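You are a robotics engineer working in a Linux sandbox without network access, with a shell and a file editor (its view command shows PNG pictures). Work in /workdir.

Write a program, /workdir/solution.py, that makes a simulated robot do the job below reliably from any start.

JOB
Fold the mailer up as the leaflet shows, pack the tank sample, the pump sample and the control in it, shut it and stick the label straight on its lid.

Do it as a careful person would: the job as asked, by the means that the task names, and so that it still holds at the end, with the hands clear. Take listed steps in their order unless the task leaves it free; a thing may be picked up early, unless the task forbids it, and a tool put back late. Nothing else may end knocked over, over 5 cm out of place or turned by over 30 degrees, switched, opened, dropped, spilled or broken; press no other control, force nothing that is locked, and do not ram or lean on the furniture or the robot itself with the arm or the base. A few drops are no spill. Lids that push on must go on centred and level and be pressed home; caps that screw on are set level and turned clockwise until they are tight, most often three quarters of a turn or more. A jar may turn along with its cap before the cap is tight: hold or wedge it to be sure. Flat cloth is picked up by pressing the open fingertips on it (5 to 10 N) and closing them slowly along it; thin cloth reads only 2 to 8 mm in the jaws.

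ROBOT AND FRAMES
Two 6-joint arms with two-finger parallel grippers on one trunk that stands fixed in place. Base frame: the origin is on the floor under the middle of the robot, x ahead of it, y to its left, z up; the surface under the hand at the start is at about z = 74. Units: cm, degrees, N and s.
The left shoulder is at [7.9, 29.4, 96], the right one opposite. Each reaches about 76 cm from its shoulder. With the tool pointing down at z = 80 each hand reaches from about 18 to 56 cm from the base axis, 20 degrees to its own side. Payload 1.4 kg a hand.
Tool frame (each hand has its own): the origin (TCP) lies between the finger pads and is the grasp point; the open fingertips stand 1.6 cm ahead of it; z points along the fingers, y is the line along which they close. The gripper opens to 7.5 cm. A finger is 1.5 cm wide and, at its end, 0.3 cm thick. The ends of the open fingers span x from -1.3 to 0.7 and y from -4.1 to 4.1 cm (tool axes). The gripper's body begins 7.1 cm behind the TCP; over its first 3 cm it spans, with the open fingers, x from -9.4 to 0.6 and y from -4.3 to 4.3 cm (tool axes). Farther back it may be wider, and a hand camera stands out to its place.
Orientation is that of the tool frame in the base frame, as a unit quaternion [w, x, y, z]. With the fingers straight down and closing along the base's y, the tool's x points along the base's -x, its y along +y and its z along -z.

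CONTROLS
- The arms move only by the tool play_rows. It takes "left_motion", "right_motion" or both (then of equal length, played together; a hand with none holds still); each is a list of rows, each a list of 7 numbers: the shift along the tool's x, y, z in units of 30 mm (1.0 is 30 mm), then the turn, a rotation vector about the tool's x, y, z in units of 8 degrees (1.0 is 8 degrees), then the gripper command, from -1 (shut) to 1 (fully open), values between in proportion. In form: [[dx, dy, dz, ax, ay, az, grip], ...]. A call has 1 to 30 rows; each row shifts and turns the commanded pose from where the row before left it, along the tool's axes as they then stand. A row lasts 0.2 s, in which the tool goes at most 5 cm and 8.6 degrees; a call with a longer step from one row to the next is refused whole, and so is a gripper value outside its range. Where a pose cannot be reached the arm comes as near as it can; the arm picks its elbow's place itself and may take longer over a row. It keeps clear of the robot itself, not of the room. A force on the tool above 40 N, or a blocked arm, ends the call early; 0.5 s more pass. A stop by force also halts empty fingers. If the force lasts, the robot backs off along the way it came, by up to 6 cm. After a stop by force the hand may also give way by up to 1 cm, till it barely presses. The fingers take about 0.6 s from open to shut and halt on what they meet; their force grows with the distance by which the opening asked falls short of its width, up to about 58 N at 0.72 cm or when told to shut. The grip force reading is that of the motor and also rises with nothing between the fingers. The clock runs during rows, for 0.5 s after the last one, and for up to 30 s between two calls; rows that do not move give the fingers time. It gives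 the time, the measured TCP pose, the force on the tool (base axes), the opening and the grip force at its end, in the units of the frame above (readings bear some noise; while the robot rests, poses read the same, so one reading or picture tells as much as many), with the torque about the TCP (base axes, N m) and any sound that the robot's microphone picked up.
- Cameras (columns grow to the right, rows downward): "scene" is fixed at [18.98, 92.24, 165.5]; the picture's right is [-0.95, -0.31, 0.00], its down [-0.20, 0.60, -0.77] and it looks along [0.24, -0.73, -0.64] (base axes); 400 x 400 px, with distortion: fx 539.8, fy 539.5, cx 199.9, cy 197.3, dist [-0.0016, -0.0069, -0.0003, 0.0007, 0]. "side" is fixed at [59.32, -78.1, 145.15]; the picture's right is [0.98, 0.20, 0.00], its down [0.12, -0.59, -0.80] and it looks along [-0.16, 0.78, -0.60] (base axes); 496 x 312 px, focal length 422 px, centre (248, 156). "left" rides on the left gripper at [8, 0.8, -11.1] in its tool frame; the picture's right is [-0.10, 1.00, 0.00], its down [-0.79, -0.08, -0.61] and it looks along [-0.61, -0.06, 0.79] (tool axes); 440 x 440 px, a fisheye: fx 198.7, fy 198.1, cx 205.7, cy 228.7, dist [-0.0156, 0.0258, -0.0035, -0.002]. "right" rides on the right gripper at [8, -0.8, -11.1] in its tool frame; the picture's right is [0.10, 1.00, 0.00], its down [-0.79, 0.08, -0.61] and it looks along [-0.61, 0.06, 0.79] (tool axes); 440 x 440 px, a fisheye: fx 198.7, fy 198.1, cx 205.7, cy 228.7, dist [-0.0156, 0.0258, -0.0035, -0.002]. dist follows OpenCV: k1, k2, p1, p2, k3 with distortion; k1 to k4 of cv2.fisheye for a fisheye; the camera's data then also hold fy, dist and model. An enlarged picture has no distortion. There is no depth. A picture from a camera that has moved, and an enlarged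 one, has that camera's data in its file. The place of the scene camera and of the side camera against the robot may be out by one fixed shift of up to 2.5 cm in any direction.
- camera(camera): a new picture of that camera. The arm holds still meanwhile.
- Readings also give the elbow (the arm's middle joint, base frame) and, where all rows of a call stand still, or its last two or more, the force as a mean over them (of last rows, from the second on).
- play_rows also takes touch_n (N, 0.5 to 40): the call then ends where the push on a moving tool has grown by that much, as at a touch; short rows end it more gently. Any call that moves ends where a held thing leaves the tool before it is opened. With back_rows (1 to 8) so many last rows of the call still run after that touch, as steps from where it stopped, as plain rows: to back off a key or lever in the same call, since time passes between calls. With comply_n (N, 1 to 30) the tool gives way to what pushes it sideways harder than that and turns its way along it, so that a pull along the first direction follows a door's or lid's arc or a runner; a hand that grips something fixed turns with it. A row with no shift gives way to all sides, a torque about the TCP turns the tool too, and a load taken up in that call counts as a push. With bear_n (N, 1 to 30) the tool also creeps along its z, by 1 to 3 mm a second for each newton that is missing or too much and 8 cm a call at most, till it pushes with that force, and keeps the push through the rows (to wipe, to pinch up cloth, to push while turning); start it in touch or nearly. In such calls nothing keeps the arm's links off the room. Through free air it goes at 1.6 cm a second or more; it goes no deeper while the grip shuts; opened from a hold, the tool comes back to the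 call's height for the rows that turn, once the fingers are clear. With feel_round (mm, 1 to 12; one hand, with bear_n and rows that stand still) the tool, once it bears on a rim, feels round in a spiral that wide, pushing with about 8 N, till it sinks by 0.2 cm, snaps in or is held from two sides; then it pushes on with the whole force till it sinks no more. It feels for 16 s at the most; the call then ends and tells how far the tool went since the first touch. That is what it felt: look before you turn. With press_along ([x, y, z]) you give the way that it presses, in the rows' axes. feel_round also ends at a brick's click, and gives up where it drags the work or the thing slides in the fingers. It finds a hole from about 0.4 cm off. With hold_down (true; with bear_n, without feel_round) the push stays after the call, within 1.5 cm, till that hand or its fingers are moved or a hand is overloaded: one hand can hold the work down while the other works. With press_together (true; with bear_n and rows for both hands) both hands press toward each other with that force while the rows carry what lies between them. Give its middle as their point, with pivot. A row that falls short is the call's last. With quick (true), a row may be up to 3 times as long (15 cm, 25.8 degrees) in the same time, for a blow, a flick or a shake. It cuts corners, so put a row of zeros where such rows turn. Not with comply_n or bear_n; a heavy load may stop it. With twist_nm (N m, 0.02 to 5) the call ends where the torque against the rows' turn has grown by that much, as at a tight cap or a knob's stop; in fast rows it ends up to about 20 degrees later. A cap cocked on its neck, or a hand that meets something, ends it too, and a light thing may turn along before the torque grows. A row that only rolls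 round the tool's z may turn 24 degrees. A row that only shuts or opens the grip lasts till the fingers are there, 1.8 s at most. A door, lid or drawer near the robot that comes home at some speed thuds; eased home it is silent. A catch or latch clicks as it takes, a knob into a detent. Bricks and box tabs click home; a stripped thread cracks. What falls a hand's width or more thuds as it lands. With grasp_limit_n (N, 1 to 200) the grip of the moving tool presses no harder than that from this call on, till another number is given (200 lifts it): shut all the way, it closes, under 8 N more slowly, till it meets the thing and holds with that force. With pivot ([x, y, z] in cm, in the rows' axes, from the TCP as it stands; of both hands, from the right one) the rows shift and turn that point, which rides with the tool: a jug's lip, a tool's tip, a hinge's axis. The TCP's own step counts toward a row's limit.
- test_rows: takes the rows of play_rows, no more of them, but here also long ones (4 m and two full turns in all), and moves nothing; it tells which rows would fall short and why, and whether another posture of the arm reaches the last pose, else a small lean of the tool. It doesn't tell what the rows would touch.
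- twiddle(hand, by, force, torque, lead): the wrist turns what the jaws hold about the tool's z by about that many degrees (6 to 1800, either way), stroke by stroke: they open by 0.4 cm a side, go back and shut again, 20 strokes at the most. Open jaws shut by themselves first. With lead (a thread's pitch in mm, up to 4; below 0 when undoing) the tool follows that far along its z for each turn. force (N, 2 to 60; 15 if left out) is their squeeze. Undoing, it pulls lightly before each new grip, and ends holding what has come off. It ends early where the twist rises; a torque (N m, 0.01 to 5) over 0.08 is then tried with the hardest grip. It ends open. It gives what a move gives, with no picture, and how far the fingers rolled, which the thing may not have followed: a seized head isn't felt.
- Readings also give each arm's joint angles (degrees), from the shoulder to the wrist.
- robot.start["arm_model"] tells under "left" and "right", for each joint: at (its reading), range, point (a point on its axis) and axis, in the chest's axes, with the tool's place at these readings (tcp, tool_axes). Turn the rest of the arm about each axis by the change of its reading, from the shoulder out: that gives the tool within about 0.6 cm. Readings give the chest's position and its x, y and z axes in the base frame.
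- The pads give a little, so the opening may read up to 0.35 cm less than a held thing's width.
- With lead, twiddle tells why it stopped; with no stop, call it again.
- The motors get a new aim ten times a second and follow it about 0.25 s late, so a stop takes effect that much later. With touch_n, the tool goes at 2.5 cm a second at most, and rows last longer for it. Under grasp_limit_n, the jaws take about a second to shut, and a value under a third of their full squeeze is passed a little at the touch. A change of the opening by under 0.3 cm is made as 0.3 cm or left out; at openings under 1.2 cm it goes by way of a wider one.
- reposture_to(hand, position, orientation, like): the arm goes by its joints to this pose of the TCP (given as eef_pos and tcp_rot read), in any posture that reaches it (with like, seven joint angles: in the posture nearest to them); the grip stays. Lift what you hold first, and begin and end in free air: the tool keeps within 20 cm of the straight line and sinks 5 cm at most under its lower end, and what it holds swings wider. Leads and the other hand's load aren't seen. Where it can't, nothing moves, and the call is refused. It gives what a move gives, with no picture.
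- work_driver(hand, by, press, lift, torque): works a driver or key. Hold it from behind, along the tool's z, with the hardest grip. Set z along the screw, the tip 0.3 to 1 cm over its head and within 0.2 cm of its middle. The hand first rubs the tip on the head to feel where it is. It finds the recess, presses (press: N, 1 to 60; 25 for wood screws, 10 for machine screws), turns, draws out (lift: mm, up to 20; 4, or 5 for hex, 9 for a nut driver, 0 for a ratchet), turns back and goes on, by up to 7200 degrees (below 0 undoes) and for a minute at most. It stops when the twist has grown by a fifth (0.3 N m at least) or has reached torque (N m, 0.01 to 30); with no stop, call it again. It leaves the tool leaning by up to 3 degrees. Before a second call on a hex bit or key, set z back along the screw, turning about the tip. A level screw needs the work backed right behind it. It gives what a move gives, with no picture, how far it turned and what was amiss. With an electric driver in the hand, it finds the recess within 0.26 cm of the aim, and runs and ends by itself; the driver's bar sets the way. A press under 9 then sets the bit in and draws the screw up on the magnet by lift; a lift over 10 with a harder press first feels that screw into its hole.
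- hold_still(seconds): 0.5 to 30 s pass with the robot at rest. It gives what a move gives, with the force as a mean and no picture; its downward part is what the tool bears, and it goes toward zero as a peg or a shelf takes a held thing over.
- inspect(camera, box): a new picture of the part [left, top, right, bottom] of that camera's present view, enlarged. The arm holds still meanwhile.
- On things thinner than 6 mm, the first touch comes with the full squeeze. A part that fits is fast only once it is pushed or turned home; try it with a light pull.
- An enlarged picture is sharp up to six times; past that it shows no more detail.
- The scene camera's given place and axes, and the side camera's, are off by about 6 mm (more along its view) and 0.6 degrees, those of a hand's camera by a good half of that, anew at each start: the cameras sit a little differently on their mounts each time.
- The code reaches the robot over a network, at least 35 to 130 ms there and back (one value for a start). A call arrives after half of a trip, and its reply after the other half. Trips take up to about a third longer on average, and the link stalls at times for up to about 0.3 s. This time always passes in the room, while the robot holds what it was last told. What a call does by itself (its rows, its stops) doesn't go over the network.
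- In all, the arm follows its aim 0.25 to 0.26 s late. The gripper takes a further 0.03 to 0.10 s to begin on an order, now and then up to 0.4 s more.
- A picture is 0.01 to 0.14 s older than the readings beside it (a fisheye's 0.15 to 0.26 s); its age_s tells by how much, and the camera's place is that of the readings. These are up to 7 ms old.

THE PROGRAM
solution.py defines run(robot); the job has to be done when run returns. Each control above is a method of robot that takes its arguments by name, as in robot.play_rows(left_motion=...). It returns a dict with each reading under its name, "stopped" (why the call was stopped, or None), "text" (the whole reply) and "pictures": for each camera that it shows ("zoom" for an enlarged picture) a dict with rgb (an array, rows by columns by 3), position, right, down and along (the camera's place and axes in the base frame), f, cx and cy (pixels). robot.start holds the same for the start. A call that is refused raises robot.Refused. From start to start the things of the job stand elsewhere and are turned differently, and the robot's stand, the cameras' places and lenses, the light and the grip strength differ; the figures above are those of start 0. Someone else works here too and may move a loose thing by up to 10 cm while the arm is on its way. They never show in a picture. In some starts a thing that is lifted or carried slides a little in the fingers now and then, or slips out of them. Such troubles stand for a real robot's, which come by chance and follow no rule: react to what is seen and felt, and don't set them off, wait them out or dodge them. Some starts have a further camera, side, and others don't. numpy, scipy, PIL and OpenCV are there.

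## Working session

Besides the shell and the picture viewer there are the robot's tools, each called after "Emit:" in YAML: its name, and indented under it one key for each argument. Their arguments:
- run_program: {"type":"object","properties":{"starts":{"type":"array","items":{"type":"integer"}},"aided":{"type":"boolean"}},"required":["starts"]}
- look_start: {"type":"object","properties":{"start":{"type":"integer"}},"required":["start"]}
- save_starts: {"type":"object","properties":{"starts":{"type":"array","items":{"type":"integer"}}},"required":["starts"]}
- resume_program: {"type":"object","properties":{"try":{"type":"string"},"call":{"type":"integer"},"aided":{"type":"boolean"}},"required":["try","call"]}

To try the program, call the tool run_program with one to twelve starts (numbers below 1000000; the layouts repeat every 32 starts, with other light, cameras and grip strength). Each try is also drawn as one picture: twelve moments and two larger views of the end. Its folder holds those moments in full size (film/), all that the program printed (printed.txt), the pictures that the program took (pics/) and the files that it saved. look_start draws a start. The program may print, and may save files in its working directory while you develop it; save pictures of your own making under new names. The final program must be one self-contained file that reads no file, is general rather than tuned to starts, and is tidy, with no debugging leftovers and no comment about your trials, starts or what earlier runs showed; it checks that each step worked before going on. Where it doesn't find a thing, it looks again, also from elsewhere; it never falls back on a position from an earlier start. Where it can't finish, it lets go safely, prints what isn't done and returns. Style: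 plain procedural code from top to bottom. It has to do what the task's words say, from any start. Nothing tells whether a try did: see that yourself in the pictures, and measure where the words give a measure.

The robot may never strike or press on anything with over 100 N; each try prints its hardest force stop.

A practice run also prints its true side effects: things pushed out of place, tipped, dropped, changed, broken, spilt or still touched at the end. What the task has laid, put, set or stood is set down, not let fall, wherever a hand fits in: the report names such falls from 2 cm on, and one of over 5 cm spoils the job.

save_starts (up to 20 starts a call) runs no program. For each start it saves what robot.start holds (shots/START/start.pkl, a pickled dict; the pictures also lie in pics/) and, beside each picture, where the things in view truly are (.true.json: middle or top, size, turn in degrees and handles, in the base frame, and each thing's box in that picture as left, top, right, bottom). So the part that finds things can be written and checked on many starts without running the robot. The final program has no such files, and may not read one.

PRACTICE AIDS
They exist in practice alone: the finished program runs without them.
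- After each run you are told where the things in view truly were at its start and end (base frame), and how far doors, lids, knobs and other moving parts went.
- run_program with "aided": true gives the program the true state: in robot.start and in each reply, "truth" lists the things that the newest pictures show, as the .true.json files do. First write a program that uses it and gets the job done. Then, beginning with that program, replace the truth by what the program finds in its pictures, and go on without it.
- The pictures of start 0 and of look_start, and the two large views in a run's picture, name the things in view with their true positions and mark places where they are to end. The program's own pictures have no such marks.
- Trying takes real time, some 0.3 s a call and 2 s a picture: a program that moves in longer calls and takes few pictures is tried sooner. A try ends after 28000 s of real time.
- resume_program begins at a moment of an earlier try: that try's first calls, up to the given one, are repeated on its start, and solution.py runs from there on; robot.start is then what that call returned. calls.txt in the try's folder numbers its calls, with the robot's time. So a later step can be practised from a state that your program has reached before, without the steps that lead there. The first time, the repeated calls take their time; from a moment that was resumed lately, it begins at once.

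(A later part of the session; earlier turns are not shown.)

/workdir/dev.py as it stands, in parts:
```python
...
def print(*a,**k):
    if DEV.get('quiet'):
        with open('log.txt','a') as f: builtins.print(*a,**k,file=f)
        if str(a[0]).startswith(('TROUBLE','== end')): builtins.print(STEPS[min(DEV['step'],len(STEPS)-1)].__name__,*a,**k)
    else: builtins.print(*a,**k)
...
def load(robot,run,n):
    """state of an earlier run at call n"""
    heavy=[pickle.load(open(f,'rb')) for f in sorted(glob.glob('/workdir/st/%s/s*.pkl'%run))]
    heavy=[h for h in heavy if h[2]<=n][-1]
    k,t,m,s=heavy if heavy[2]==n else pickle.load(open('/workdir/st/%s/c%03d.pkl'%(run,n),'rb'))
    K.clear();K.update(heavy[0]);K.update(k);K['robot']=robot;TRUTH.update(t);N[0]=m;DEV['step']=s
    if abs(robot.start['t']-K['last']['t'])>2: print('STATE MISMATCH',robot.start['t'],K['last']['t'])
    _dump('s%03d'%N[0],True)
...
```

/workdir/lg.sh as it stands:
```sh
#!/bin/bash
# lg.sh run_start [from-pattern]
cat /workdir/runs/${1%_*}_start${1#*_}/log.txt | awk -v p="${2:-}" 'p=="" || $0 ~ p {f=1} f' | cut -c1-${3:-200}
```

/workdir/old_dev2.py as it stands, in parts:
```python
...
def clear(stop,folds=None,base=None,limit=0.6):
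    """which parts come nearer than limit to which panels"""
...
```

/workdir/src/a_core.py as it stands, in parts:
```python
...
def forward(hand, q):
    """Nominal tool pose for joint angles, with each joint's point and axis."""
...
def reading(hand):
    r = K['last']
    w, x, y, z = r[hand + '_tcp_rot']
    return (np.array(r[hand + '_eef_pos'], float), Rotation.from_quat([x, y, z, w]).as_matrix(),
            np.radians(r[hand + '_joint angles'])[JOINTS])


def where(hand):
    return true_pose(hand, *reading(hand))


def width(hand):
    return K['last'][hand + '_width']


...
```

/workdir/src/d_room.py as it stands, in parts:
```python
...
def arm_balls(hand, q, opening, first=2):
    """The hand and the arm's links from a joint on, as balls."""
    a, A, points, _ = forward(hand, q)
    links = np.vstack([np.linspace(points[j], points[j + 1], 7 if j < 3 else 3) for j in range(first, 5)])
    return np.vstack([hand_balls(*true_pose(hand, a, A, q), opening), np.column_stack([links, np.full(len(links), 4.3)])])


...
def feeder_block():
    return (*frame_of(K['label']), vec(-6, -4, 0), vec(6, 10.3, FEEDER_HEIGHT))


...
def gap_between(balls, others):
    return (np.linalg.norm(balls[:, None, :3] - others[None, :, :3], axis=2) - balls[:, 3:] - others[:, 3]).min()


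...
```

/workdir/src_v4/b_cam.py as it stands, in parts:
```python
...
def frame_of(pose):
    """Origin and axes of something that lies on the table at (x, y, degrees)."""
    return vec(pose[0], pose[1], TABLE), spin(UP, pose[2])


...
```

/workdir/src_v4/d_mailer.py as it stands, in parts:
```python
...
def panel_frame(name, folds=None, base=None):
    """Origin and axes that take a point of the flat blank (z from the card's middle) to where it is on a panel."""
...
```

```bash
cd /workdir; cat t_path.py; python3 t_path.py 115_53 245 252 lr loc | cut -c1-220; echo; python3 t_path.py 115_53 277 288 lr loc | cut -c1-220; echo; python3 t_path.py 115_46 353 360 lr loc | cut -c1-220
python3 - <<'E'
from dev import *
for run,n in (('115_38',213),('115_53',245),('115_59',335),('115_46',353),('115_55',262),('115_57',268),('115_51',181),('115_41',189)):
    k,t,m,s=pickle.load(open('st/%s/c%03d.pkl'%(run,n),'rb'));K.update(k)
    o,A=panel_frame('back');M=frame_of(K['pose']);g=k['grip']
    p=M[0]+M[1]@g[0];print(run,'grip on wall',(p-o)@A,'z',(M[1]@g[1])[:,2]@A,'y',(M[1]@g[1])[:,1]@A,'w',k['last']['left_width'])
E
```

```text
from dev import *
import sys
run,a,b=sys.argv[1],int(sys.argv[2]),int(sys.argv[3]);hs=sys.argv[4] if sys.argv[4:] else 'lr';loc=len(sys.argv)>5
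heavy=[pickle.load(open(f,'rb')) for f in sorted(glob.glob('/workdir/st/%s/s*.pkl'%run))][-1][0]
print('near',heavy['near'])
for n in range(a,b):
    k,t,m,s=pickle.load(open('st/%s/c%03d.pkl'%(run,n),'rb'));K.clear();K.update(heavy);K.update(k)
    o=[]
    for h in HANDS:
        if h[0] not in hs: continue
        p,R=where(h);g,G=K['goal'][h];O,M=frame_of(K['pose']) if loc else (TABLE*UP,np.eye(3))
        o.append('%s tip%s lag%s/%.0f push%s F%s w%.2f'%(h[0],np.round(M.T@(p+R[:,2]*1.6-O),1),np.round(M.T@(p-g),1),angle_between(R,G),np.round(M.T@K['push'][h][:3]),np.round(M.T@K['last'][h+'_wrist_force']),width(h)))
    print(n,*o)
near 25.03563489729303
245 l tip[-7.7 5.4 5] lag[0 -0.1 -0.4]/1 push[0 0 -10] F[-1 0 7] w0.23 r tip[19 1.3 8.1] lag[0 -0.1 0.2]/0 push[0 0 0] F[0 -3 1] w4.69
246 l tip[-7.7 5.4 5] lag[0 -0.1 -0.4]/1 push[0 0 -10] F[0 0 7] w0.23 r tip[25 0 12.6] lag[0 0 0.4]/0 push[0 0 0] F[1 0 1] w4.99
247 l tip[-8.7 5.3 11.8] lag[-0.1 -0.1 -0.3]/1 push[0 0 0] F[3 -2 0] w0.23 r tip[25 0 12.6] lag[0 0 0.4]/0 push[0 0 0] F[0 0 0] w4.99
248 l tip[-9.1 5.3 11.5] lag[-0.4 -0.1 -0.6]/2 push[0 0 0] F[-3 0 -1] w0.23 r tip[21.9 0.5 6.5] lag[1.2 0.4 0.1]/2 push[0 0 0] F[4 3 0] w4.98
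249 l tip[-7.8 5.5 5.8] lag[0 0.1 0.2]/1 push[0 0 0] F[-2 0 2] w0.23 r tip[14.2 0.1 8.2] lag[0 0.1 0.4]/0 push[0 0 0] F[0 0 1] w4.99
250 l tip[-7.9 5.3 5] lag[-0.1 -0.1 -0.6]/1 push[0 0 -10] F[-1 -1 8] w0.23 r tip[14.2 0.1 8.2] lag[0 0.1 0.4]/0 push[0 0 0] F[1 0 1] w4.99
251 l tip[-7.9 5.3 5] lag[-0.1 -0.1 -0.6]/1 push[0 0 -10] F[0 1 6] w0.23 r tip[9.5 -0.4 8.9] lag[-0.5 -0.4 0.4]/1 push[-2 0 0] F[0 0 4] w4.99

near 25.03563489729303
277 l tip[-23.8 -0.6 22.2] lag[0 0 -0.2]/0 push[0 0 0] F[-2 2 0] w7.50 r tip[51 -29.1 22.4] lag[0.1 0 0]/1 push[0 0 0] F[1 1 1] w7.50
278 l tip[-12.6 7.4 7] lag[-0.1 -0.1 -0.1]/0 push[0 0 0] F[-1 2 0] w3.49 r tip[51 -29.2 22.4] lag[0.1 0 0]/1 push[0 0 0] F[0 0 0] w7.50
279 l tip[-7.4 6.7 4.4] lag[-0.2 0.1 -0.1]/0 push[0 0 0] F[-2 3 -1] w3.49 r tip[51 -29.2 22.4] lag[0.1 0 0]/1 push[0 0 0] F[1 1 -1] w7.50
280 l tip[-6.2 6.2 4.2] lag[0.1 -0.3 0.2]/1 push[0 0 0] F[-1 0 1] w0.23 r tip[51 -29.2 22.4] lag[0.1 0 0]/1 push[0 0 0] F[1 1 1] w7.50
281 l tip[-6.1 5.1 4.5] lag[0.2 -0.2 0.2]/1 push[0 0 0] F[-3 3 0] w0.23 r tip[51 -29.2 22.4] lag[0.1 0 0]/1 push[0 0 0] F[2 1 0] w7.50
282 l tip[-6.3 5.1 4.2] lag[0 -0.2 0]/1 push[0 0 -10] F[-3 0 11] w0.23 r tip[51 -29.2 22.4] lag[0.1 0 0]/1 push[0 0 0] F[1 1 0] w7.50
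283 l tip[-6.2 5.1 4.2] lag[0.1 -0.2 0]/1 push[0 0 -10] F[0 0 10] w0.23 r tip[25.1 -0.1 12.3] lag[0 -0.1 0.1]/0 push[0 0 0] F[-2 -5 2] w4.99
284 l tip[-7 4.9 11.2] lag[0 -0.2 -0.4]/1 push[0 0 0] F[1 0 -2] w0.23 r tip[25 -0.1 12.3] lag[0 -0.1 0.2]/0 push[0 0 0] F[0 -2 0] w4.99
285 l tip[-7.4 5 11] lag[-0.4 -0.1 -0.6]/2 push[0 0 0] F[5 -4 0] w0.23 r tip[20.8 0.1 6.4] lag[0.1 0.1 0]/1 push[0 0 0] F[0 0 0] w4.99
286 l tip[-6.6 5.4 4.9] lag[-0.4 0.3 0.1]/1 push[0 0 0] F[-5 4 -2] w0.23 r tip[14.9 0.4 7.8] lag[0.7 0.4 -0.1]/2 push[0 0 0] F[2 -2 1] w5.01
287 l tip[-6.6 5.4 4.4] lag[-0.4 0.3 -0.4]/1 push[0 0 -10] F[-4 1 7] w0.23 r tip[14.9 0.4 7.8] lag[0.7 0.4 -0.1]/2 push[0 0 0] F[1 -1 0] w5.01

near 23.381299210273642
353 l tip[-7.6 5.4 5.3] lag[-0.1 -0.1 -0.4]/2 push[0 0 -10] F[-1 0 9] w0.26 r tip[19.3 1.8 8] lag[0.2 -0.1 0.1]/0 push[0 0 0] F[0 -4 0] w4.74
354 l tip[-7.6 5.4 5.3] lag[-0.1 -0.1 -0.4]/2 push[0 0 -10] F[-2 0 8] w0.26 r tip[25 0 11.7] lag[0 0 -0.4]/1 push[0 0 0] F[2 4 -2] w5.02
355 l tip[-8.6 5.2 12.2] lag[-0.1 -0.1 -0.3]/1 push[0 0 0] F[2 -2 1] w0.26 r tip[25 -0.1 11.7] lag[0 -0.1 -0.5]/1 push[0 0 0] F[1 2 0] w5.02
356 l tip[-9.1 5.3 12] lag[-0.6 -0.1 -0.4]/2 push[0 0 0] F[-1 0 -2] w0.26 r tip[21.9 0.4 6.4] lag[1.2 0.4 0]/2 push[0 0 0] F[4 0 1] w5.02
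357 l tip[-8 5.7 5.9] lag[-0.4 0.3 0]/0 push[0 0 0] F[1 -1 1] w0.26 r tip[14.6 0.4 8.3] lag[0.4 0.4 0.5]/1 push[0 0 0] F[2 -2 4] w5.02
358 l tip[-8.2 5.7 5.3] lag[-0.6 0.3 -0.6]/1 push[0 0 -10] F[-2 1 8] w0.26 r tip[14.6 0.4 8.1] lag[0.4 0.3 0.3]/1 push[0 0 0] F[0 0 2] w5.02
359 l tip[-8.2 5.6 5.3] lag[-0.6 0.3 -0.6]/1 push[0 0 -10] F[-2 2 8] w0.26 r tip[9.8 -0.4 8.9] lag[-0.2 -0.3 0.3]/1 push[-2 0 0] F[2 -1 1] w5.02
115_38 grip on wall [-8.79 11.68 -0.05] z [0.91 -0.42 -0] y [0.01 0.02 -1] w 0.24
115_53 grip on wall [-9.19 11.26 -0.05] z [0.9 -0.43 0] y [0.01 0.01 -1] w 0.23
115_59 grip on wall [-9.09 11.14 -0.06] z [0.9 -0.44 -0] y [-0 0.01 -1] w 0.24
115_46 grip on wall [-9.05 11.58 -0.01] z [0.9 -0.43 0.01] y [0.01 -0 -1] w 0.26
115_55 grip on wall [-8.98 11.35 -0.17] z [0.9 -0.44 0.02] y [0.02 -0.01 -1] w 0.23
115_57 grip on wall [-8.97 11.43 0.2] z [0.9 -0.43 0.01] y [0.02 0.03 -1] w 0.25
115_51 grip on wall [-8.78 8.92 -3.18] z [0.86 -0.5 -0.08] y [-0.12 -0.05 -0.99] w 3.36
115_41 grip on wall [-9.68 11.1 -0.04] z [0.9 -0.43 -0.01] y [-0.01 0.01 -1] w 0.22
```

```bash
cd /workdir; python3 t_path.py 115_51 162 178 lr | cut -c1-200; echo; python3 t_path.py 115_55 166 176 lr | cut -c1-200; echo;  python3 t_path.py 115_46 283 292 lr | cut -c1-200; grep -n "def frame_of" -A12 src/b_cam.py; sed -n 161,181p runs/115_start51/calls.txt | tr '\n' ';'; ls runs/115_start51/film runs/115_start55/film
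```

```text
near 29.99294412695101
162 l tip[11.4 50 22.6] lag[-0.1 0 0.2]/0 push[0 0 0] F[0 0 0] w7.49 r tip[28.7 0.8 5.9] lag[0 0 0.1]/1 push[0 0 0] F[2 2 1] w3.49
163 l tip[11.4 50 22.6] lag[-0.1 0 0.2]/0 push[0 0 0] F[0 -1 0] w7.49 r tip[30.8 0.5 2.6] lag[0.1 0.1 0.2]/1 push[0 0 0] F[0 0 1] w3.49
164 l tip[11.4 50 22.6] lag[-0.1 0 0.2]/0 push[0 0 0] F[0 -1 0] w7.49 r tip[31.2 0.4 2.1] lag[0.2 0 0.1]/1 push[0 0 0] F[-1 1 1] w0.22
165 l tip[11.4 50.1 22.6] lag[-0.1 0 0.2]/0 push[0 0 0] F[0 -1 -1] w7.49 r tip[39.1 -0.7 6.6] lag[0.5 -0.2 0.1]/2 push[0 0 0] F[-3 0 1] w0.22
166 l tip[11.4 50.1 22.6] lag[-0.1 0 0.2]/0 push[0 0 0] F[1 0 0] w7.49 r tip[38.9 -0.5 6.4] lag[0.3 0 -0.1]/3 push[0 0 0] F[3 0 0] w0.22
167 l tip[39.4 25.3 12.8] lag[0 0 0]/1 push[0 0 0] F[0 1 1] w4.99 r tip[38.9 -0.5 6.3] lag[0.3 0 -0.2]/3 push[0 0 0] F[1 -1 0] w0.22
168 l tip[41.7 18.2 9.8] lag[0.2 0.5 0.3]/1 push[0 0 0] F[-3 2 0] w4.99 r tip[38.9 -0.7 6.2] lag[0.3 -0.2 -0.3]/3 push[0 0 0] F[2 0 0] w0.22
169 l tip[41.6 18.1 9.6] lag[0.1 0.3 0.1]/1 push[0 0 0] F[0 4 0] w3.36 r tip[38.9 -0.8 6.2] lag[0.3 -0.3 -0.3]/3 push[0 0 0] F[1 0 1] w0.22
170 l tip[47.4 16 5.1] lag[1.3 0.4 0.9]/3 push[0 0 0] F[3 2 1] w3.36 r tip[37.1 1.4 2.5] lag[-0.5 -0.8 0.3]/1 push[0 0 0] F[-2 -6 4] w0.22
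171 l tip[46.7 15.6 5] lag[0.7 0 0.8]/1 push[0 0 0] F[2 2 2] w3.36 r tip[40.5 -13.9 12.1] lag[0.1 -0.2 -0.5]/1 push[0 0 0] F[2 1 -3] w3.01
172 l tip[41.1 13.2 3.8] lag[-1.5 -1.4 0.4]/6 push[-2 -1 -5] F[-2 2 10] w3.36 r tip[40.5 -13.9 12.1] lag[0.1 -0.2 -0.5]/1 push[0 0 0] F[0 1 -1] w3.01
173 l tip[41.1 13.2 3.8] lag[-1.5 -1.4 0.4]/6 push[-2 -1 -5] F[-2 2 10] w3.36 r tip[40.5 -13.9 12.1] lag[0.1 -0.2 -0.5]/1 push[0 0 0] F[0 0 -1] w3.01
174 l tip[44.1 15.4 2.6] lag[-1.4 0 -1.6]/3 push[0 0 -8] F[-3 -1 4] w3.36 r tip[40.5 -13.9 12.2] lag[0.1 -0.2 -0.5]/1 push[0 0 0] F[0 0 -1] w3.01
175 l tip[44.1 15.4 2.6] lag[-1.4 0 -1.6]/3 push[0 0 -8] F[-3 -1 4] w3.36 r tip[40.5 -13.9 12.2] lag[0.1 -0.2 -0.5]/1 push[0 0 0] F[0 0 -1] w3.01
176 l tip[44.1 15.4 2.6] lag[-1.4 0 -1.6]/3 push[0 0 -8] F[-3 -1 4] w3.36 r tip[40.5 -13.9 12.2] lag[0.1 -0.2 -0.5]/1 push[0 0 0] F[0 0 -1] w3.01
177 l tip[44.1 15.4 2.6] lag[-1.4 0 -1.6]/3 push[0 0 -8] F[-3 -1 4] w3.36 r tip[40.5 -13.9 12.2] lag[0.1 -0.2 -0.5]/1 push[0 0 0] F[0 0 -1] w3.01

near 27.63351535745268
166 l tip[11.6 50.2 22.6] lag[0.1 0.2 0.2]/0 push[0 0 0] F[1 1 1] w7.49 r tip[26.3 -1.4 9] lag[-0.1 0 0]/0 push[0 0 0] F[1 1 1] w7.49
167 l tip[11.7 50.2 22.6] lag[0.1 0.2 0.2]/0 push[0 0 0] F[0 1 1] w7.49 r tip[27.4 -2.4 6.2] lag[-0.2 0.1 -0.1]/0 push[0 0 0] F[4 3 -1] w3.51
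168 l tip[11.7 50.2 22.6] lag[0.1 0.2 0.2]/0 push[0 0 0] F[1 0 0] w7.49 r tip[28.9 -2.3 2.8] lag[-0.2 0.2 0.2]/0 push[0 0 0] F[0 -1 2] w3.51
169 l tip[11.6 50.2 22.6] lag[0.1 0.2 0.2]/0 push[0 0 0] F[1 0 1] w7.49 r tip[29.5 -2.5 2.4] lag[0.2 0 0.3]/1 push[0 0 0] F[0 -1 0] w0.23
170 l tip[11.6 50.2 22.6] lag[0.1 0.2 0.2]/0 push[0 0 0] F[1 1 1] w7.49 r tip[31.3 -1 4.5] lag[-4.8 -4.7 -1.9]/24 push[0 0 0] F[-7 -5 8] w0.51
171 l tip[11.6 50.2 22.6] lag[0.1 0.2 0.2]/0 push[0 0 0] F[1 1 0] w7.49 r tip[31.3 -1 4.5] lag[-4.8 -4.7 -1.9]/24 push[0 0 0] F[-7 -5 9] w0.51
172 l tip[39.5 29.6 12.9] lag[0 0.1 0.1]/0 push[0 0 0] F[-2 -2 1] w4.99 r tip[31.2 -1 4.6] lag[-4.9 -4.7 -1.8]/24 push[0 0 0] F[-7 -5 9] w0.51
173 l tip[40.9 22 9.3] lag[0 0.2 -0.2]/1 push[0 0 0] F[2 2 -2] w4.99 r tip[31.1 -1 4.6] lag[-5 -4.6 -1.8]/24 push[0 0 0] F[-7 -6 8] w0.47
174 l tip[40.9 21.9 9.4] lag[0 0.2 -0.1]/0 push[0 0 0] F[0 0 0] w0.00 r tip[31.1 -0.9 4.6] lag[-5 -4.6 -1.8]/24 push[0 0 0] F[-7 -5 9] w0.47
175 l tip[40.9 21.9 9.4] lag[0 0.2 -0.1]/0 push[0 0 0] F[0 1 0] w0.00 r tip[31.1 -0.9 4.6] lag[-5 -4.6 -1.8]/24 push[0 0 0] F[-8 -5 9] w0.47

near 23.381299210273642
283 l tip[26.2 39.9 22.4] lag[0.2 -0.1 0]/0 push[0 0 0] F[1 0 0] w7.46 r tip[24.8 1.4 8.9] lag[0 -0.2 -0.2]/0 push[0 0 0] F[4 7 0] w7.49
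284 l tip[26.2 39.9 22.4] lag[0.2 -0.1 0]/0 push[0 0 0] F[1 0 -1] w7.46 r tip[26 0.4 6.3] lag[0.1 0.1 0]/1 push[0 0 0] F[-1 0 4] w3.49
285 l tip[26.2 39.9 22.4] lag[0.2 -0.1 0]/0 push[0 0 0] F[0 0 0] w7.46 r tip[27.5 0.3 2.8] lag[0.1 0 0.3]/0 push[0 0 0] F[-1 0 1] w3.49
286 l tip[26.2 39.9 22.4] lag[0.2 -0.1 0]/0 push[0 0 0] F[-1 -1 0] w7.46 r tip[27.8 0.4 2] lag[0.2 0.1 -0.1]/1 push[0 0 0] F[-1 -1 1] w0.22
287 l tip[26.2 39.9 22.4] lag[0.2 -0.1 0]/0 push[0 0 0] F[0 0 -1] w7.46 r tip[33.7 -3.5 6.6] lag[0.3 -0.2 0.1]/1 push[0 0 0] F[-2 0 4] w0.22
288 l tip[26.2 39.9 22.4] lag[0.2 -0.1 0]/0 push[0 0 0] F[1 0 0] w7.46 r tip[33.6 -3.3 6.5] lag[0.2 0 0]/1 push[0 0 0] F[0 0 1] w0.22
289 l tip[41.2 21.7 13] lag[0.2 0.3 0.2]/0 push[0 0 0] F[-3 -2 2] w4.96 r tip[33.6 -3.3 6.5] lag[0.2 -0.1 0]/1 push[0 0 0] F[1 -1 0] w0.22
290 l tip[41.6 14.2 9.4] lag[0.5 0.6 -0.1]/1 push[0 0 0] F[-2 2 0] w4.96 r tip[33.3 -3.7 6.1] lag[-0.2 -0.4 -0.4]/2 push[0 0 0] F[4 0 0] w0.22
291 l tip[41.6 14.1 9.3] lag[0.5 0.6 -0.2]/1 push[0 0 0] F[2 3 1] w0.26 r tip[33.2 -3.8 6] lag[-0.3 -0.5 -0.5]/2 push[0 0 0] F[1 -2 1] w0.22
174:def frame_of(pose):
175-    """Origin and axes of something that lies on the table at (x, y, degrees)."""
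176-    return vec(pose[0], pose[1], TABLE), spin(UP, pose[2])
177-
178-
179-def beside(pose, x, y, yaw=0.0):
180-    """A pose shifted along its own axes and turned."""
181-    return pose + np.r_[spin(UP, pose[2])[:2, :2] @ (x, y), yaw]
182-
183-
184-def fit_camera_to_blank(view, pose, reaches, tilt=0.2):
185-    """Move the camera till the blank's outline fits: the view, the fit's weight matrix and the edge points used."""
186-    origin, axes = frame_of(pose)
161 220.9 s camera;162 223.8 s play_rows;163 224.9 s play_rows;164 226.5 s play_rows;165 232.3 s play_rows;166 233.1 s play_rows;167 237.8 s play_rows;168 239.4 s play_rows;169 240.8 s play_rows;170 245.3 s play_rows;171 247.7 s play_rows;172 254.3 s play_rows;173 255.7 s play_rows;174 257.9 s play_rows;175 258.0 s inspect;176 258.1 s inspect;177 258.1 s camera;178 262.1 s play_rows;179 262.2 s camera;180 262.3 s camera;181 262.4 s camera;runs/115_start51/film:
00_0s.png
01_26s.png
02_53s.png
03_74s.png
04_96s.png
05_122s.png
06_159s.png
07_205s.png
08_262s.png
09_291s.png
10_344s.png
11_381s.png

runs/115_start55/film:
00_0s.png
01_38s.png
02_76s.png
03_111s.png
04_163s.png
05_235s.png
06_296s.png
07_413s.png
08_568s.png
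09_705s.png
10_831s.png
11_941s.png
```

```bash
cd /workdir; sed -n 168,176p runs/115_start55/calls.txt | tr '\n' ';'; ./lg.sh 115_55 '' 170 | head -24; ls views/115_55_1[6-9]* views/115_51_1[6-8]*; python3 - <<'E'
from dev import *
heavy=[pickle.load(open(f,'rb')) for f in sorted(glob.glob('/workdir/st/115_55/s*.pkl'))][-1][0]
for n in (169,170,174):
    k,t,m,s=pickle.load(open('st/115_55/c%03d.pkl'%n,'rb'));K.clear();K.update(heavy);K.update(k)
    B=arm_balls('right',reading('right')[2],0.3)
    print(n,K['last']['right_joint angles'],np.degrees(K['command']['right'][2]),'feeder',gap(B,[feeder_block()]),'trunk',gap(B,[TRUNK]),K['last']['right_moment'],K['last']['text'][-300:] if n==170 else '')
E
python3 -c "
import cv2,numpy as np
cv2.imwrite('v/a.png',np.hstack([cv2.resize(cv2.imread(f)[:,120:520],(700,700)) for f in ['runs/115_start55/film/05_235s.png','runs/115_start51/film/08_262s.png']]))"
```

```text
168 239.7 s play_rows;169 241.5 s play_rows;170 246.4 s play_rows;171 247.3 s play_rows;172 250.8 s play_rows;173 252.5 s play_rows;174 254.1 s play_rows;175 255.0 s play_rows;176 256.4 s play_rows;== 0 calibrate_on_blank call 0 t=0 wall=0
   toff [0.91 0.35 0.92] misfits [0.6 0.8 1.2 1.4 1.6 1.1 1.1 1.2 1.4 1.1 1.5 1.1] ['scene', 'right', 'left', 'side']
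== 1 find_things call 35 t=59 wall=173
   #41 label [45.14 -20.26 -86.66] err [0.23 0.09 -0.58]
   #41 tank sample [40.72 43.95] err [-0.19 -0.09]
   #41 pump sample [51.96 36.02] err [-0.15 0.07]
   #41 control [63.01 36.18] err [-0.2 0.33]
   w[40.5 12 -80] p[33 2 -95] r[34.5 10 -85] l[42 2 -95] l[40.5 0 -85]
== 2 lift_front_wall call 41 t=66 wall=216
   #45 [38.3 15.9 -87] err [0 0 0]   fr=0(-0)
   #52 [38.3 15.9 -87] err [0 0 0]  
   #60 [33.6 3.9 -92] err [0.1 -0.1 -0.1]   fr=0(-0)
   #67 [33.6 3.9 -92] err [0.1 -0.1 -0.1]  
   #75 [32.7 1.4 -91] err [0.2 0 -0.2]   ~fr=0(-0)
   #82 [32.7 1.4 -91] err [0.2 0 -0.2]  
   #90 [32.3 1.7 -93] err [0.2 0 -0.2]   ~fr=0(0)
   #101 [32.3 1.6 -93] err [0.1 0 -0.2]   fr=6(4)
   #111 [32.6 1.5 -92] err [0.2 0 -0.9]   fr=17(15)
   #121 [32.9 1.6 -92] err [0.2 -0.1 -0.8]   fr=24(23)
   #131 [33.4 1.6 -92] err [0.2 0 -0.7]   fr=29(28)
   #141 [33.9 1.6 -92] err [0.2 0 -0.6]   fr=33(33)
   #151 [34.1 1.5 -91] err [0.1 0 -1]   fr=61(62)
== 3 raise_back_wall call 151 t=211 wall=718
   #153 pump sample [52.14 35.9] err [0.02 -0.05]
views/115_51_160_left.pkl
views/115_51_161_right.pkl
views/115_51_175_scene.pkl
views/115_51_176_side.pkl
views/115_51_177_right.pkl
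views/115_51_179_scene.pkl
views/115_51_180_side.pkl
views/115_51_181_right.pkl
views/115_51_185_scene.pkl
views/115_51_186_side.pkl
views/115_51_187_right.pkl
views/115_55_163_scene.pkl
views/115_55_164_side.pkl
views/115_55_165_left.pkl
views/115_55_166_right.pkl
views/115_55_184_scene.pkl
views/115_55_185_side.pkl
views/115_55_186_left.pkl
views/115_55_187_right.pkl
169 [56.7, 22.7, 0.0, 134.1, -1.3, 97.3, -37.6] [56.3 23.23 134.28 -1.39 96.58 -37.96] feeder 13.148415694487486 trunk 3.970818074789668 [0.0, -0.05, -0.04] 
170 [34.9, 32.1, 0.0, 112.6, 29.9, 48.4, -73.7] [35.58 33.2 110.91 15.75 45.55 -84.43] feeder 1.5481819841517503 trunk 12.324192982614424 [-1.19, 0.08, -1.26] _gripper_force: 53.0
right_joint angles: [34.9, 32.1, 0.0, 112.6, 29.9, 48.4, -73.7]
right_elbow: [19.11, -20.8, 118.38]
right joints allow a turn about the tool's z of: [210.0, -30.0]
chest position: [-0.01, -0.02, 95.99]
chest axes: [[1.0, 0.0, 0.0002], [0.0, 1.0, 0.0001], [-0.0002, -0.0001, 1.0]]
174 [34.9, 32.1, 0.0, 112.7, 29.9, 47.7, -73.7] [35.58 33.2 110.91 15.75 45.55 -84.43] feeder 1.65564418348233 trunk 12.256144573036607 [-1.17, 0.09, -1.23] 
```

View /workdir/v/a.png

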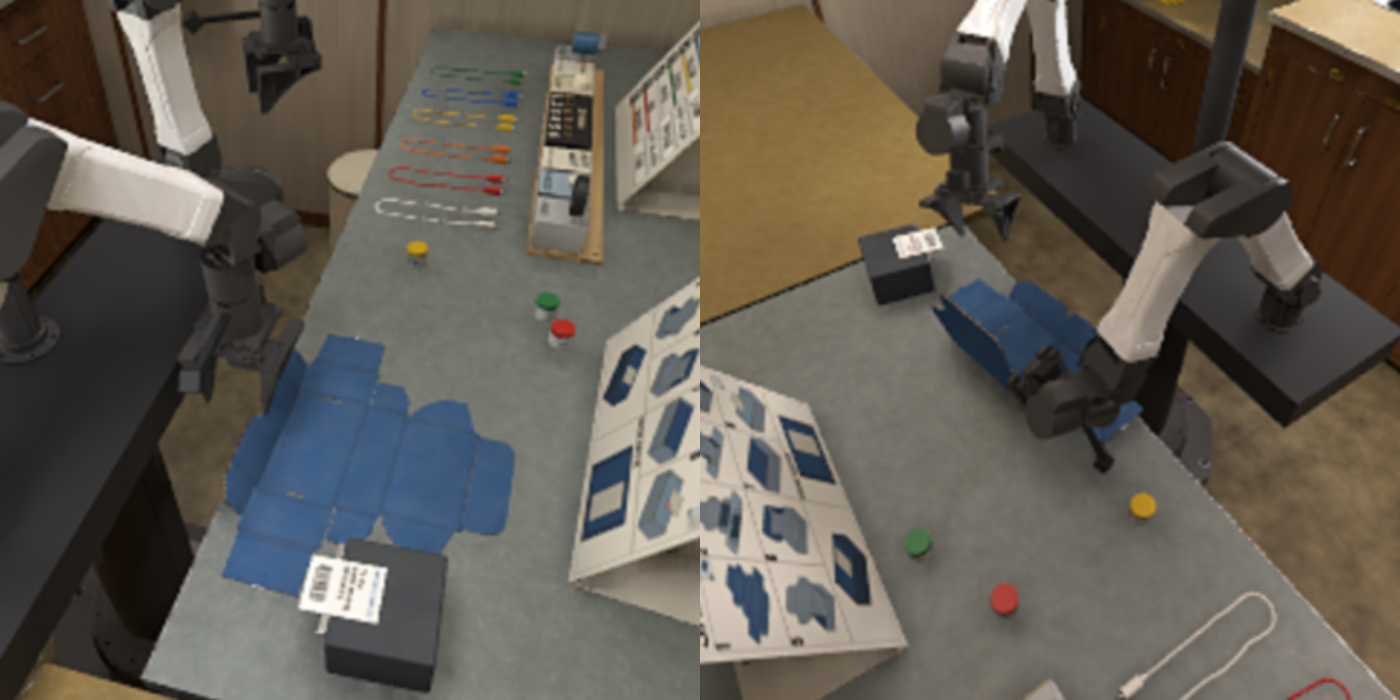

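```bash
cd /workdir; python3 - <<'E'
from dev import *
def show(run,ns,h):
    heavy=[pickle.load(open(f,'rb')) for f in sorted(glob.glob('/workdir/st/%s/s*.pkl'%run))][-1][0]
    for n in ns:
        k,t,m,s=pickle.load(open('st/%s/c%03d.pkl'%(run,n),'rb'));K.clear();K.update(heavy);K.update(k)
        B={x:arm_balls(x,reading(x)[2],width(x)) for x in HANDS};p,R=where(h)
        print(run,n,K['last'][h+'_joint angles'],'p',np.round(p,1),'arms %.1f'%gap_between(*B.values()),'feeder %.1f'%gap(B[h],[feeder_block()]),'trunk %.1f'%gap(B[h],[TRUNK]),[l for l in K['last']['text'].split('\n') if 'leant' in l or 'body' in l or 'passed' in l])
show('115_38',(399,400,401,421,422,423,424),'left')
show('115_59',(560,561,562,563,564),'left')
show('115_59',(699,700,701,702),'right')
show('115_41',(195,196,197,217,218,237,238),'right')
show('115_55',(210,211),'right');show('115_51',(188,189),'right')
E
```

```text
115_38 399 [38.0, 39.1, 0.0, 99.2, 19.1, 68.4, -51.7] p [40.6 -0.1 78.5] arms 40.2 feeder 16.7 trunk 18.2 []
115_38 400 [38.0, 39.5, 0.0, 100.2, 14.7, 69.0, -51.2] p [41.3 -0.6 78.1] arms 40.1 feeder 16.2 trunk 18.6 ['the left forearm leant on something, up to 4 N']
115_38 401 [38.0, 39.6, 0.0, 100.0, 15.0, 68.8, -51.3] p [41.3 -0.7 78.1] arms 40.2 feeder 16.0 trunk 18.6 []
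115_38 421 [33.1, 35.0, 0.0, 106.1, 17.6, 67.2, -56.3] p [40.8 4.1 78.6] arms 43.6 feeder 20.5 trunk 18.3 []
115_38 422 [33.2, 35.8, 0.0, 106.7, 12.9, 67.6, -56.0] p [41.8 3.4 78.2] arms 43.6 feeder 19.8 trunk 18.9 ['the left forearm leant on something, up to 5 N']
115_38 423 [33.4, 35.8, 0.0, 106.8, 12.6, 67.5, -55.7] p [41.7 3.3 78.2] arms 43.6 feeder 19.6 trunk 18.8 ['the left forearm leant on something, up to 5 N']
115_38 424 [31.2, 24.4, 0.0, 102.4, 33.9, 66.8, -58.1] p [40 6.1 86.2] arms 43.7 feeder 24.4 trunk 18.9 []
115_59 560 [32.9, 29.3, 0.0, 100.5, 34.6, 65.9, -57.4] p [40.6 4.5 84.1] arms 41.2 feeder 20.8 trunk 19.3 []
115_59 561 [32.9, 35.9, 0.0, 104.7, 22.3, 65.8, -57.3] p [41.2 4.1 78.6] arms 41.7 feeder 18.8 trunk 18.9 ['the left forearm leant on something, up to 5 N']
115_59 562 [33.0, 36.3, 0.0, 106.0, 17.3, 66.5, -57.4] p [42.2 3.6 78.2] arms 41.7 feeder 18.5 trunk 19.2 ['the left forearm leant on something, up to 5 N']
115_59 563 [33.0, 36.5, 0.0, 105.8, 17.5, 66.1, -57.6] p [42.2 3.6 78.2] arms 41.7 feeder 18.4 trunk 19.2 ['the left forearm leant on something, up to 7 N']
115_59 564 [30.7, 25.3, 0.0, 101.0, 39.1, 65.6, -59.8] p [40.5 6.4 86.2] arms 42.1 feeder 23.1 trunk 19.4 []
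115_59 699 [63.7, 46.9, 0.0, 108.2, 3.4, 155.9, -32.7] p [37.4 -2 81.7] arms 3.1 feeder 11.2 trunk 2.8 []
115_59 700 [69.7, 45.4, 0.0, 107.7, 19.0, 157.6, -18.4] p [32.9 -1.8 82] arms 7.3 feeder 14.4 trunk 1.1 ['the right wrist leant on something, up to 5 N']
115_59 701 [72.8, 37.4, 0.0, 105.8, 36.0, 158.0, -11.2] p [30.7 -1.6 87.3] arms 7.5 feeder 15.4 trunk 4.3 ['the right wrist leant on something, up to 5 N']
115_59 702 [72.7, 37.5, 0.0, 105.8, 36.0, 158.0, -11.3] p [30.7 -1.6 87.3] arms 7.8 feeder 15.3 trunk 4.3 []
115_41 195 [28.5, -7.3, 0.0, 134.6, 29.2, 80.6, -62.5] p [31.5 -17.1 88.4] arms 39.7 feeder 9.5 trunk 11.9 []
115_41 196 [72.4, 32.2, 0.0, 108.5, 12.3, 100.5, -43.6] p [24.4 9.2 80.2] arms 15.5 feeder 24.0 trunk 1.5 ["right hand out of reach, approached as far as the arm can: row 14 (row 14: the arm would meet the robot's body; short by 2.6 cm and 0.0 degrees)"]
115_41 197 [72.4, 32.2, 0.0, 108.5, 12.4, 100.5, -43.6] p [24.4 9.2 80.3] arms 15.5 feeder 24.0 trunk 1.5 []
115_41 217 [70.5, 25.1, 0.0, 103.5, 23.6, 99.5, -45.5] p [25.6 8.9 86.4] arms 16.2 feeder 25.5 trunk 6.7 []
115_41 218 [70.0, 42.6, 0.0, 102.7, 11.3, 101.2, -47.5] p [27 9.5 75.6] arms 14.0 feeder 22.8 trunk -0.5 ['stopped in row 10 (right hand): the force on the tool passed its limit at 51 N (the readings are from after the stop); the commanded pose is now the measured one']
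115_41 237 [-18.6, -1.5, 0.0, 105.7, 75.5, 92.2, -36.5] p [26.1 -40.1 97.9] arms 56.2 feeder 21.0 trunk 14.5 []
115_41 238 [66.5, 44.2, 0.0, 102.7, 6.2, 110.8, -51.0] p [32.3 8 76.3] arms 11.2 feeder 20.4 trunk 3.8 ['stopped in row 27 (right hand): the force on the tool passed its limit at 40 N (the readings are from after the stop); the commanded pose is now the measured one']
115_55 210 [72.9, 30.7, 0.0, 111.9, 18.5, 107.4, -29.2] p [24 6.3 80.3] arms 14.6 feeder 20.8 trunk 1.0 ["right hand out of reach, approached as far as the arm can: row 14 (row 14: the arm would meet the robot's body; short by 1.8 cm and 0.0 degrees)"]
115_55 211 [73.0, 30.6, 0.0, 112.0, 18.4, 107.4, -29.2] p [23.9 6.4 80.3] arms 14.6 feeder 20.9 trunk 1.0 []
115_51 188 [68.0, 19.1, 0.0, 124.2, 12.2, 101.9, -30.2] p [25.3 1.4 82] arms 19.2 feeder 18.9 trunk 3.1 ["right hand out of reach, approached as far as the arm can: row 10 (row 10: the arm would meet the robot's body; short by 0.4 cm and 2.0 degrees)"]
115_51 189 [67.9, 19.1, 0.0, 124.3, 12.3, 101.9, -30.2] p [25.3 1.3 81.9] arms 19.2 feeder 18.9 trunk 3.1 []
```

```bash
cd /workdir; python3 t_path.py 115_53 597 614 r | cut -c1-200; ls views/115_53_{59[6-9],60*,61*,62*}* 2>/dev/null| tr '\n' ' '; python3 - <<'E'
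from dev import *
for run in ('115_37','115_36','115_35'):
  for n in (33,66,99):
    try:
        k=[pickle.load(open(f,'rb')) for f in sorted(glob.glob('/workdir/st/%s/s*.pkl'%run))]
    except Exception as e: print(e)
  print(run,[x[2] for x in k])
E
sed -n 186,278p src/b_cam.py
```

```text
near 25.03563489729303
597 r tip[34 -22.3 13.4] lag[0 0 -0.1]/0 push[0 0 0] F[1 1 -1] w3.04
598 r tip[34 -22.3 13.4] lag[0 0 -0.1]/0 push[0 0 0] F[1 1 -1] w3.04
599 r tip[34 -22.3 13.4] lag[0 0 -0.1]/0 push[0 0 0] F[1 1 -1] w3.04
600 r tip[34 -22.3 13.4] lag[0 0 -0.1]/0 push[0 0 0] F[1 1 -1] w3.04
601 r tip[37.3 -24 8.6] lag[0 0 0.2]/0 push[0 0 0] F[-2 1 3] w3.04
602 r tip[38 -24.5 7.7] lag[0 -0.1 0]/0 push[0 0 0] F[0 0 1] w3.04
603 r tip[37.9 -24.5 8.3] lag[-0.1 -0.1 -0.4]/0 push[0 0 0] F[0 0 -2] w0.00
604 r tip[37.9 -24.5 11.2] lag[-0.1 -0.1 -0.3]/0 push[0 0 0] F[0 1 -2] w0.00
605 r tip[37.9 -24.5 15.3] lag[-0.1 -0.1 -0.2]/0 push[0 0 0] F[2 3 -2] w0.00
606 r tip[37.9 -24.5 15.3] lag[-0.1 -0.1 -0.2]/0 push[0 0 0] F[2 3 -2] w0.00
607 r tip[37.9 -24.5 15.3] lag[-0.1 -0.1 -0.2]/0 push[0 0 0] F[2 3 -2] w0.00
608 r tip[37.9 -24.5 15.3] lag[-0.1 -0.1 -0.2]/0 push[0 0 0] F[2 3 -2] w0.00
609 r tip[40.6 -0.8 11.7] lag[0.1 0 0.1]/0 push[0 0 0] F[0 0 0] w0.00
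610 r tip[40.5 -0.8 11.6] lag[0 0 0.1]/1 push[0 0 0] F[0 1 0] w0.00
611 r tip[40.5 -0.8 11.6] lag[0 0 0.1]/1 push[0 0 0] F[0 1 0] w0.00
612 r tip[40.5 -0.8 11.6] lag[0 0 0.1]/1 push[0 0 0] F[0 1 0] w0.00
613 r tip[40.5 -0.8 11.6] lag[0 0 0.1]/1 push[0 0 0] F[0 1 0] w0.00
views/115_53_598_right.pkl views/115_53_599_scene.pkl views/115_53_600_side.pkl views/115_53_606_scene.pkl views/115_53_607_side.pkl views/115_53_608_left.pkl views/115_53_611_left.pkl views/115_53_612_scene.pkl views/115_53_613_side.pkl views/115_53_624_right.pkl views/115_53_625_scene.pkl views/115_53_626_side.pkl 115_37 [0]
115_36 [0, 35, 41]
115_35 [0, 35, 41]
    origin, axes = frame_of(pose)
    points, normals = blank_edges()
    points, normals = origin + points @ axes.T, normals @ axes.T
    blue, bright = blueness(view['rgb']), view['rgb'].max(2).astype(np.float32)
    x = np.zeros(6)
    for reach in reaches:
        u, n = picture_normals(nudged(view, x), points, np.cross(normals, UP), normals)
        found, fall, before = find_steps(blue, u, n, reach)
        good = (fall > np.maximum(10, 0.3 * before)) & (before > 15) & in_picture(view, found)
        good &= sample(bright, found + 3 * n) > 0.5 * sample(bright, found - 2.5 * n)
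        fit = least_squares(lambda x: np.r_[((project(nudged(view, x), points[good]) - found[good]) * n[good]).sum(1),
                                            x[:3] / 4, x[3:] / tilt], x, loss='cauchy', f_scale=max(0.4, reach / 5))
        x = fit.x
    count = int((np.abs(fit.fun[:-6]) < 0.7).sum())
    return nudged(view, x), fit.jac.T @ fit.jac / 0.6 ** 2, count if count > 0.8 * good.sum() else 0


# A finger's outline as its own camera sees it, from the pad's plane outward.
FINGER = np.array([[0.7, 2.6, -5.6], [0.62, 0.73, -1.25], [0.62, 0.2, 1.55], [0.62, 0, 1.6], [-0.55, 0, 1.6], [-2.9, 0, -1.2]])
FINGER_BIAS = vec(0, 0.07, 0.13)


def fingertip_shift(views):
    """By how much the camera's given place is off, judged at the open fingertips in several pictures."""
    points, tangents, outward = [], [], []
    for a, b, parts, side in ((0, 1, np.linspace(0.3, 0.9, 8), 1), (1, 2, np.linspace(0.15, 0.85, 8), 1),
                              (3, 4, np.linspace(0.35, 0.75, 3), -1), (4, 5, np.linspace(0.15, 0.9, 8), -1)):
        for f in parts:
            for s in (1, -1):
                points.append((FINGER[a] + (FINGER[b] - FINGER[a]) * f + vec(0, views[0]['width'] / 2, 0)) * (1, s, 1))
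                tangents.append(unit(FINGER[b] - FINGER[a]) * (1, s, 1))
                outward.append(vec(0, s * side, 0))
    points, tangents, outward = np.array(points), np.array(tangents), np.array(outward)
    view = dict(views[0], p=views[0]['mount'][0], R=views[0]['mount'][1])
    dark = -cv2.GaussianBlur(np.mean([v['rgb'].max(2) for v in views], 0).astype(np.float32), (0, 0), 0.6)
    x = np.zeros(6)
    for reach in (9, 6, 3, 2):
        u, n = picture_normals(nudged(view, x), points, tangents, outward)
        found, fall, _ = find_steps(dark, u, n, reach)
        good = fall > 10
        fit = least_squares(lambda x: np.r_[((project(nudged(view, x), points[good]) - found[good]) * n[good]).sum(1),
                                            x[:3] * 0.7, x[3:] * 50], x, loss='cauchy', f_scale=max(0.4, reach / 4))
        x = fit.x
    if (np.abs(fit.fun[:-6]) < 0.6).sum() < 0.6 * len(points):
        return None
    return x[:3] + cross(x[3:], vec(0, 0, 1.6) - view['p']) - FINGER_BIAS


def sight_blank(view, reaches):
    """Keep where a hand camera stands against the flat blank, for the calibration."""
    fitted, weight, count = fit_camera_to_blank(view, K['pose'], reaches)
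    if count < 70:
        return False
    origin, axes = frame_of(K['pose'])
    spread = np.linalg.inv(weight) + np.diag([0.08 ** 2] * 3 + [0.0025 ** 2] * 3)
    K['sights'].append(dict(view=dict(view, rgb=None), p=axes.T @ (fitted['p'] - origin), R=axes.T @ fitted['R'],
                            weight=np.linalg.cholesky(np.linalg.inv(spread)).T))
    return True


def calibrate():
    """Fit both arms' errors and the blank's pose to all sightings."""
    x = np.r_[np.concatenate([(K['error'][hand] - ERROR_MEAN) / ERROR_SPREAD for hand in HANDS]), K['pose']]

    def sight_misfit(x, sight):
        k = 24 * HANDS.index(sight['view']['hand'])
        view = placed(sight['view'], ERROR_MEAN + ERROR_SPREAD * x[k:k + 24])
        origin, axes = frame_of(x[48:])
        return sight['weight'] @ np.r_[origin + axes @ sight['p'] - view['p'], rotvec(axes @ sight['R'] @ view['R'].T)]

    for _ in range(3):
        rows, values = [np.eye(48, len(x))], [x[:48]]
        for k, hand in enumerate(HANDS):
            if K['tips'].get(hand) is not None:
                lever = vec(0, 0, 1.6) - K['cameras'][hand]['mount'][0]
                row = np.zeros((3, len(x)))
                row[:, 24 * k + 18:24 * k + 24] = np.hstack([np.eye(3), np.cross(np.eye(3), lever).T]) * ERROR_SPREAD[18:]
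                rows.append(row / 0.06)
                values.append((row @ x - K['tips'][hand]) / 0.06)
        for sight in K['sights']:
            k = 24 * HANDS.index(sight['view']['hand'])
            value, row = sight_misfit(x, sight), np.zeros((6, len(x)))
            for i in [*range(k, k + 24), 48, 49, 50]:
                row[:, i] = (sight_misfit(x + 1e-3 * np.eye(1, len(x), i)[0], sight) - value) / 1e-3
            sight['misfit'] = np.linalg.norm(value)
            trust = 1.0 if len(K['sights']) < 5 else min(1, (5 / max(sight['misfit'], 1e-6)) ** 0.5)
            rows.append(row * trust)
            values.append(value * trust)
        x = x - np.linalg.lstsq(np.vstack(rows), np.concatenate(values), rcond=None)[0]
    for k, hand in enumerate(HANDS):
        K['error'][hand] = ERROR_MEAN + ERROR_SPREAD * x[24 * k:24 * k + 24]
        K['goal'][hand] = true_pose(hand, *K['command'][hand])
    K['pose'] = x[48:]
```

```bash
cd /workdir; python3 - <<'E'
from dev import *
for run,n in (('115_38',421),('115_38',422),('115_38',399),('115_38',367),('115_59',562),('115_55',423)):
    heavy=[pickle.load(open(f,'rb')) for f in sorted(glob.glob('/workdir/st/%s/s*.pkl'%run))][-1][0]
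    k,t,m,s=pickle.load(open('st/%s/c%03d.pkl'%(run,n),'rb'));K.clear();K.update(heavy);K.update(k)
    a,A,pts,ax=forward('left',reading('left')[2]);O,M=frame_of(K['pose']);p,R=where('left')
    print(run,n,[np.round(M.T@(x-O),1) for x in pts[2:]],'tcp',M.T@(p-O),'z',M.T@R[:,2],'goal',M.T@(K['goal']['left'][0]-O),'F',M.T@K['last']['left_wrist_force'],np.degrees(K['command']['left'][2]-reading('left')[2]))
E
grep -l "forearm leant" runs/*/log.txt | tr '\n' ' '; grep -h "leant" runs/*/log.txt runs/*/printed.txt | sed 's/[0-9]//g' | cut -c1-70| sort | uniq -c | sort -rn | head; sed -n '400p;422p' runs/115_start38/calls.txt; ls runs/115_start38/film runs/115_start59/film runs/115_start53/film runs/115_start46/film | tr '\n' ' ';  sed -n '562p' runs/115_start59/calls.txt;  sed -n '463p;485p' runs/115_start53/calls.txt; sed -n '490p;509p' runs/115_start46/calls.txt; RAW=1 python3 showv.py 3 560 115_38_404 115_38_405 115_59_566
```

```text
115_38 421 [array([-20.2, -20.5, 43.6]), array([-9.6, -3.4, 28.3]), array([-6.3, 2, 22.9]), array([-6.4, -0.8, 18.4])] tcp [-4.12 0.35 4.63] z [0.48 0.07 -0.88] goal [-4.1 -0 4] F [-2.48 -5.16 1.6] [0.3 0.79 0.06 -0.09 0.14 0.21]
115_38 422 [array([-20, -20.2, 43.4]), array([-9.6, -3.5, 27.6]), array([-6.1, 2.2, 22.5]), array([-6.1, -0.5, 17.9])] tcp [-3.46 1.37 4.21] z [0.5 0.12 -0.86] goal [-4.1 -0 3.2] F [-0.29 -0.61 2.4] [0.51 1.47 0.9 1.61 -0.16 0.22]
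115_38 399 [array([-18, -20.1, 42.5]), array([-5.7, -3.4, 28.2]), array([-1.8, 1.8, 22.9]), array([-2.2, -0.9, 18.3])] tcp [0.13 0.22 4.46] z [0.48 0.06 -0.88] goal [0.1 0 4] F [-0.64 1.58 1.5] [0.29 0.48 0.19 -0.43 0.52 0.47]
115_38 367 [array([-16, -19.8, 41.1]), array([-1.8, -3.5, 28.1]), array([2.6, 1.5, 23]), array([2, -1, 18.3])] tcp [4.16 0.09 4.29] z [0.47 0.06 -0.88] goal [4.3 -0 4] F [0.42 -0.89 0.9] [0.32 0.47 -0.05 -0.31 0.39 0.26]
115_59 562 [array([-19.3, -20.8, 43.3]), array([-9.2, -3.8, 27.6]), array([-6, 1.6, 22]), array([-6.1, -1.3, 17.6])] tcp [-3.4 1.32 4.23] z [0.5 0.12 -0.86] goal [-4.1 0 3.2] F [-1.42 -1.96 2] [-0.01 1.53 0.32 2.75 -0.36 -0.21]
115_55 423 [array([-24.7, -21.9, 46.2]), array([-10.8, -3.6, 36]), array([-7.1, 1.3, 30.2]), array([-7.8, -1.6, 25.8])] tcp [-6 -0.2 12.36] z [0.46 0.06 -0.88] goal [-5.97 -0.25 12.73] F [1.72 2.67 -0.8] [0.05 -0.56 0.3 -0.01 -0.2 0.05]
runs/112_start12/log.txt runs/115_start38/log.txt runs/115_start46/log.txt runs/115_start53/log.txt runs/115_start59/log.txt      17    !  the left forearm leant on something, up to  N
      4    !  the right forearm leant on something, up to  N
      2    !  the right wrist leant on something, up to  N
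      1    !  the right wrist leant on something, up to  N | hardest press of 
      1    !  right hand out of reach, approached as far as the arm can: row  
      1    !  left hand out of reach, approached as far as the arm can: row  (
400 590.1 s play_rows
422 613.9 s play_rows
runs/115_start38/film: 00_0s.png 01_39s.png 02_70s.png 03_95s.png 04_140s.png 05_195s.png 06_286s.png 07_400s.png 08_563s.png 09_662s.png 10_722s.png 11_820s.png  runs/115_start46/film: 00_0s.png 01_38s.png 02_89s.png 03_127s.png 04_185s.png 05_260s.png 06_415s.png 07_576s.png 08_719s.png 09_841s.png 10_986s.png 11_1143s.png  runs/115_start53/film: 00_0s.png 01_39s.png 02_78s.png 03_116s.png 04_166s.png 05_238s.png 06_336s.png 07_469s.png 08_653s.png 09_765s.png 10_897s.png 11_1000s.png  runs/115_start59/film: 00_0s.png 01_43s.png 02_84s.png 03_123s.png 04_186s.png 05_270s.png 06_412s.png 07_581s.png 08_764s.png 09_893s.png 10_1001s.png 11_1123s.png 562 898.2 s play_rows
463 713.8 s play_rows
485 740.1 s play_rows
490 805.4 s play_rows
509 831.4 s play_rows
```

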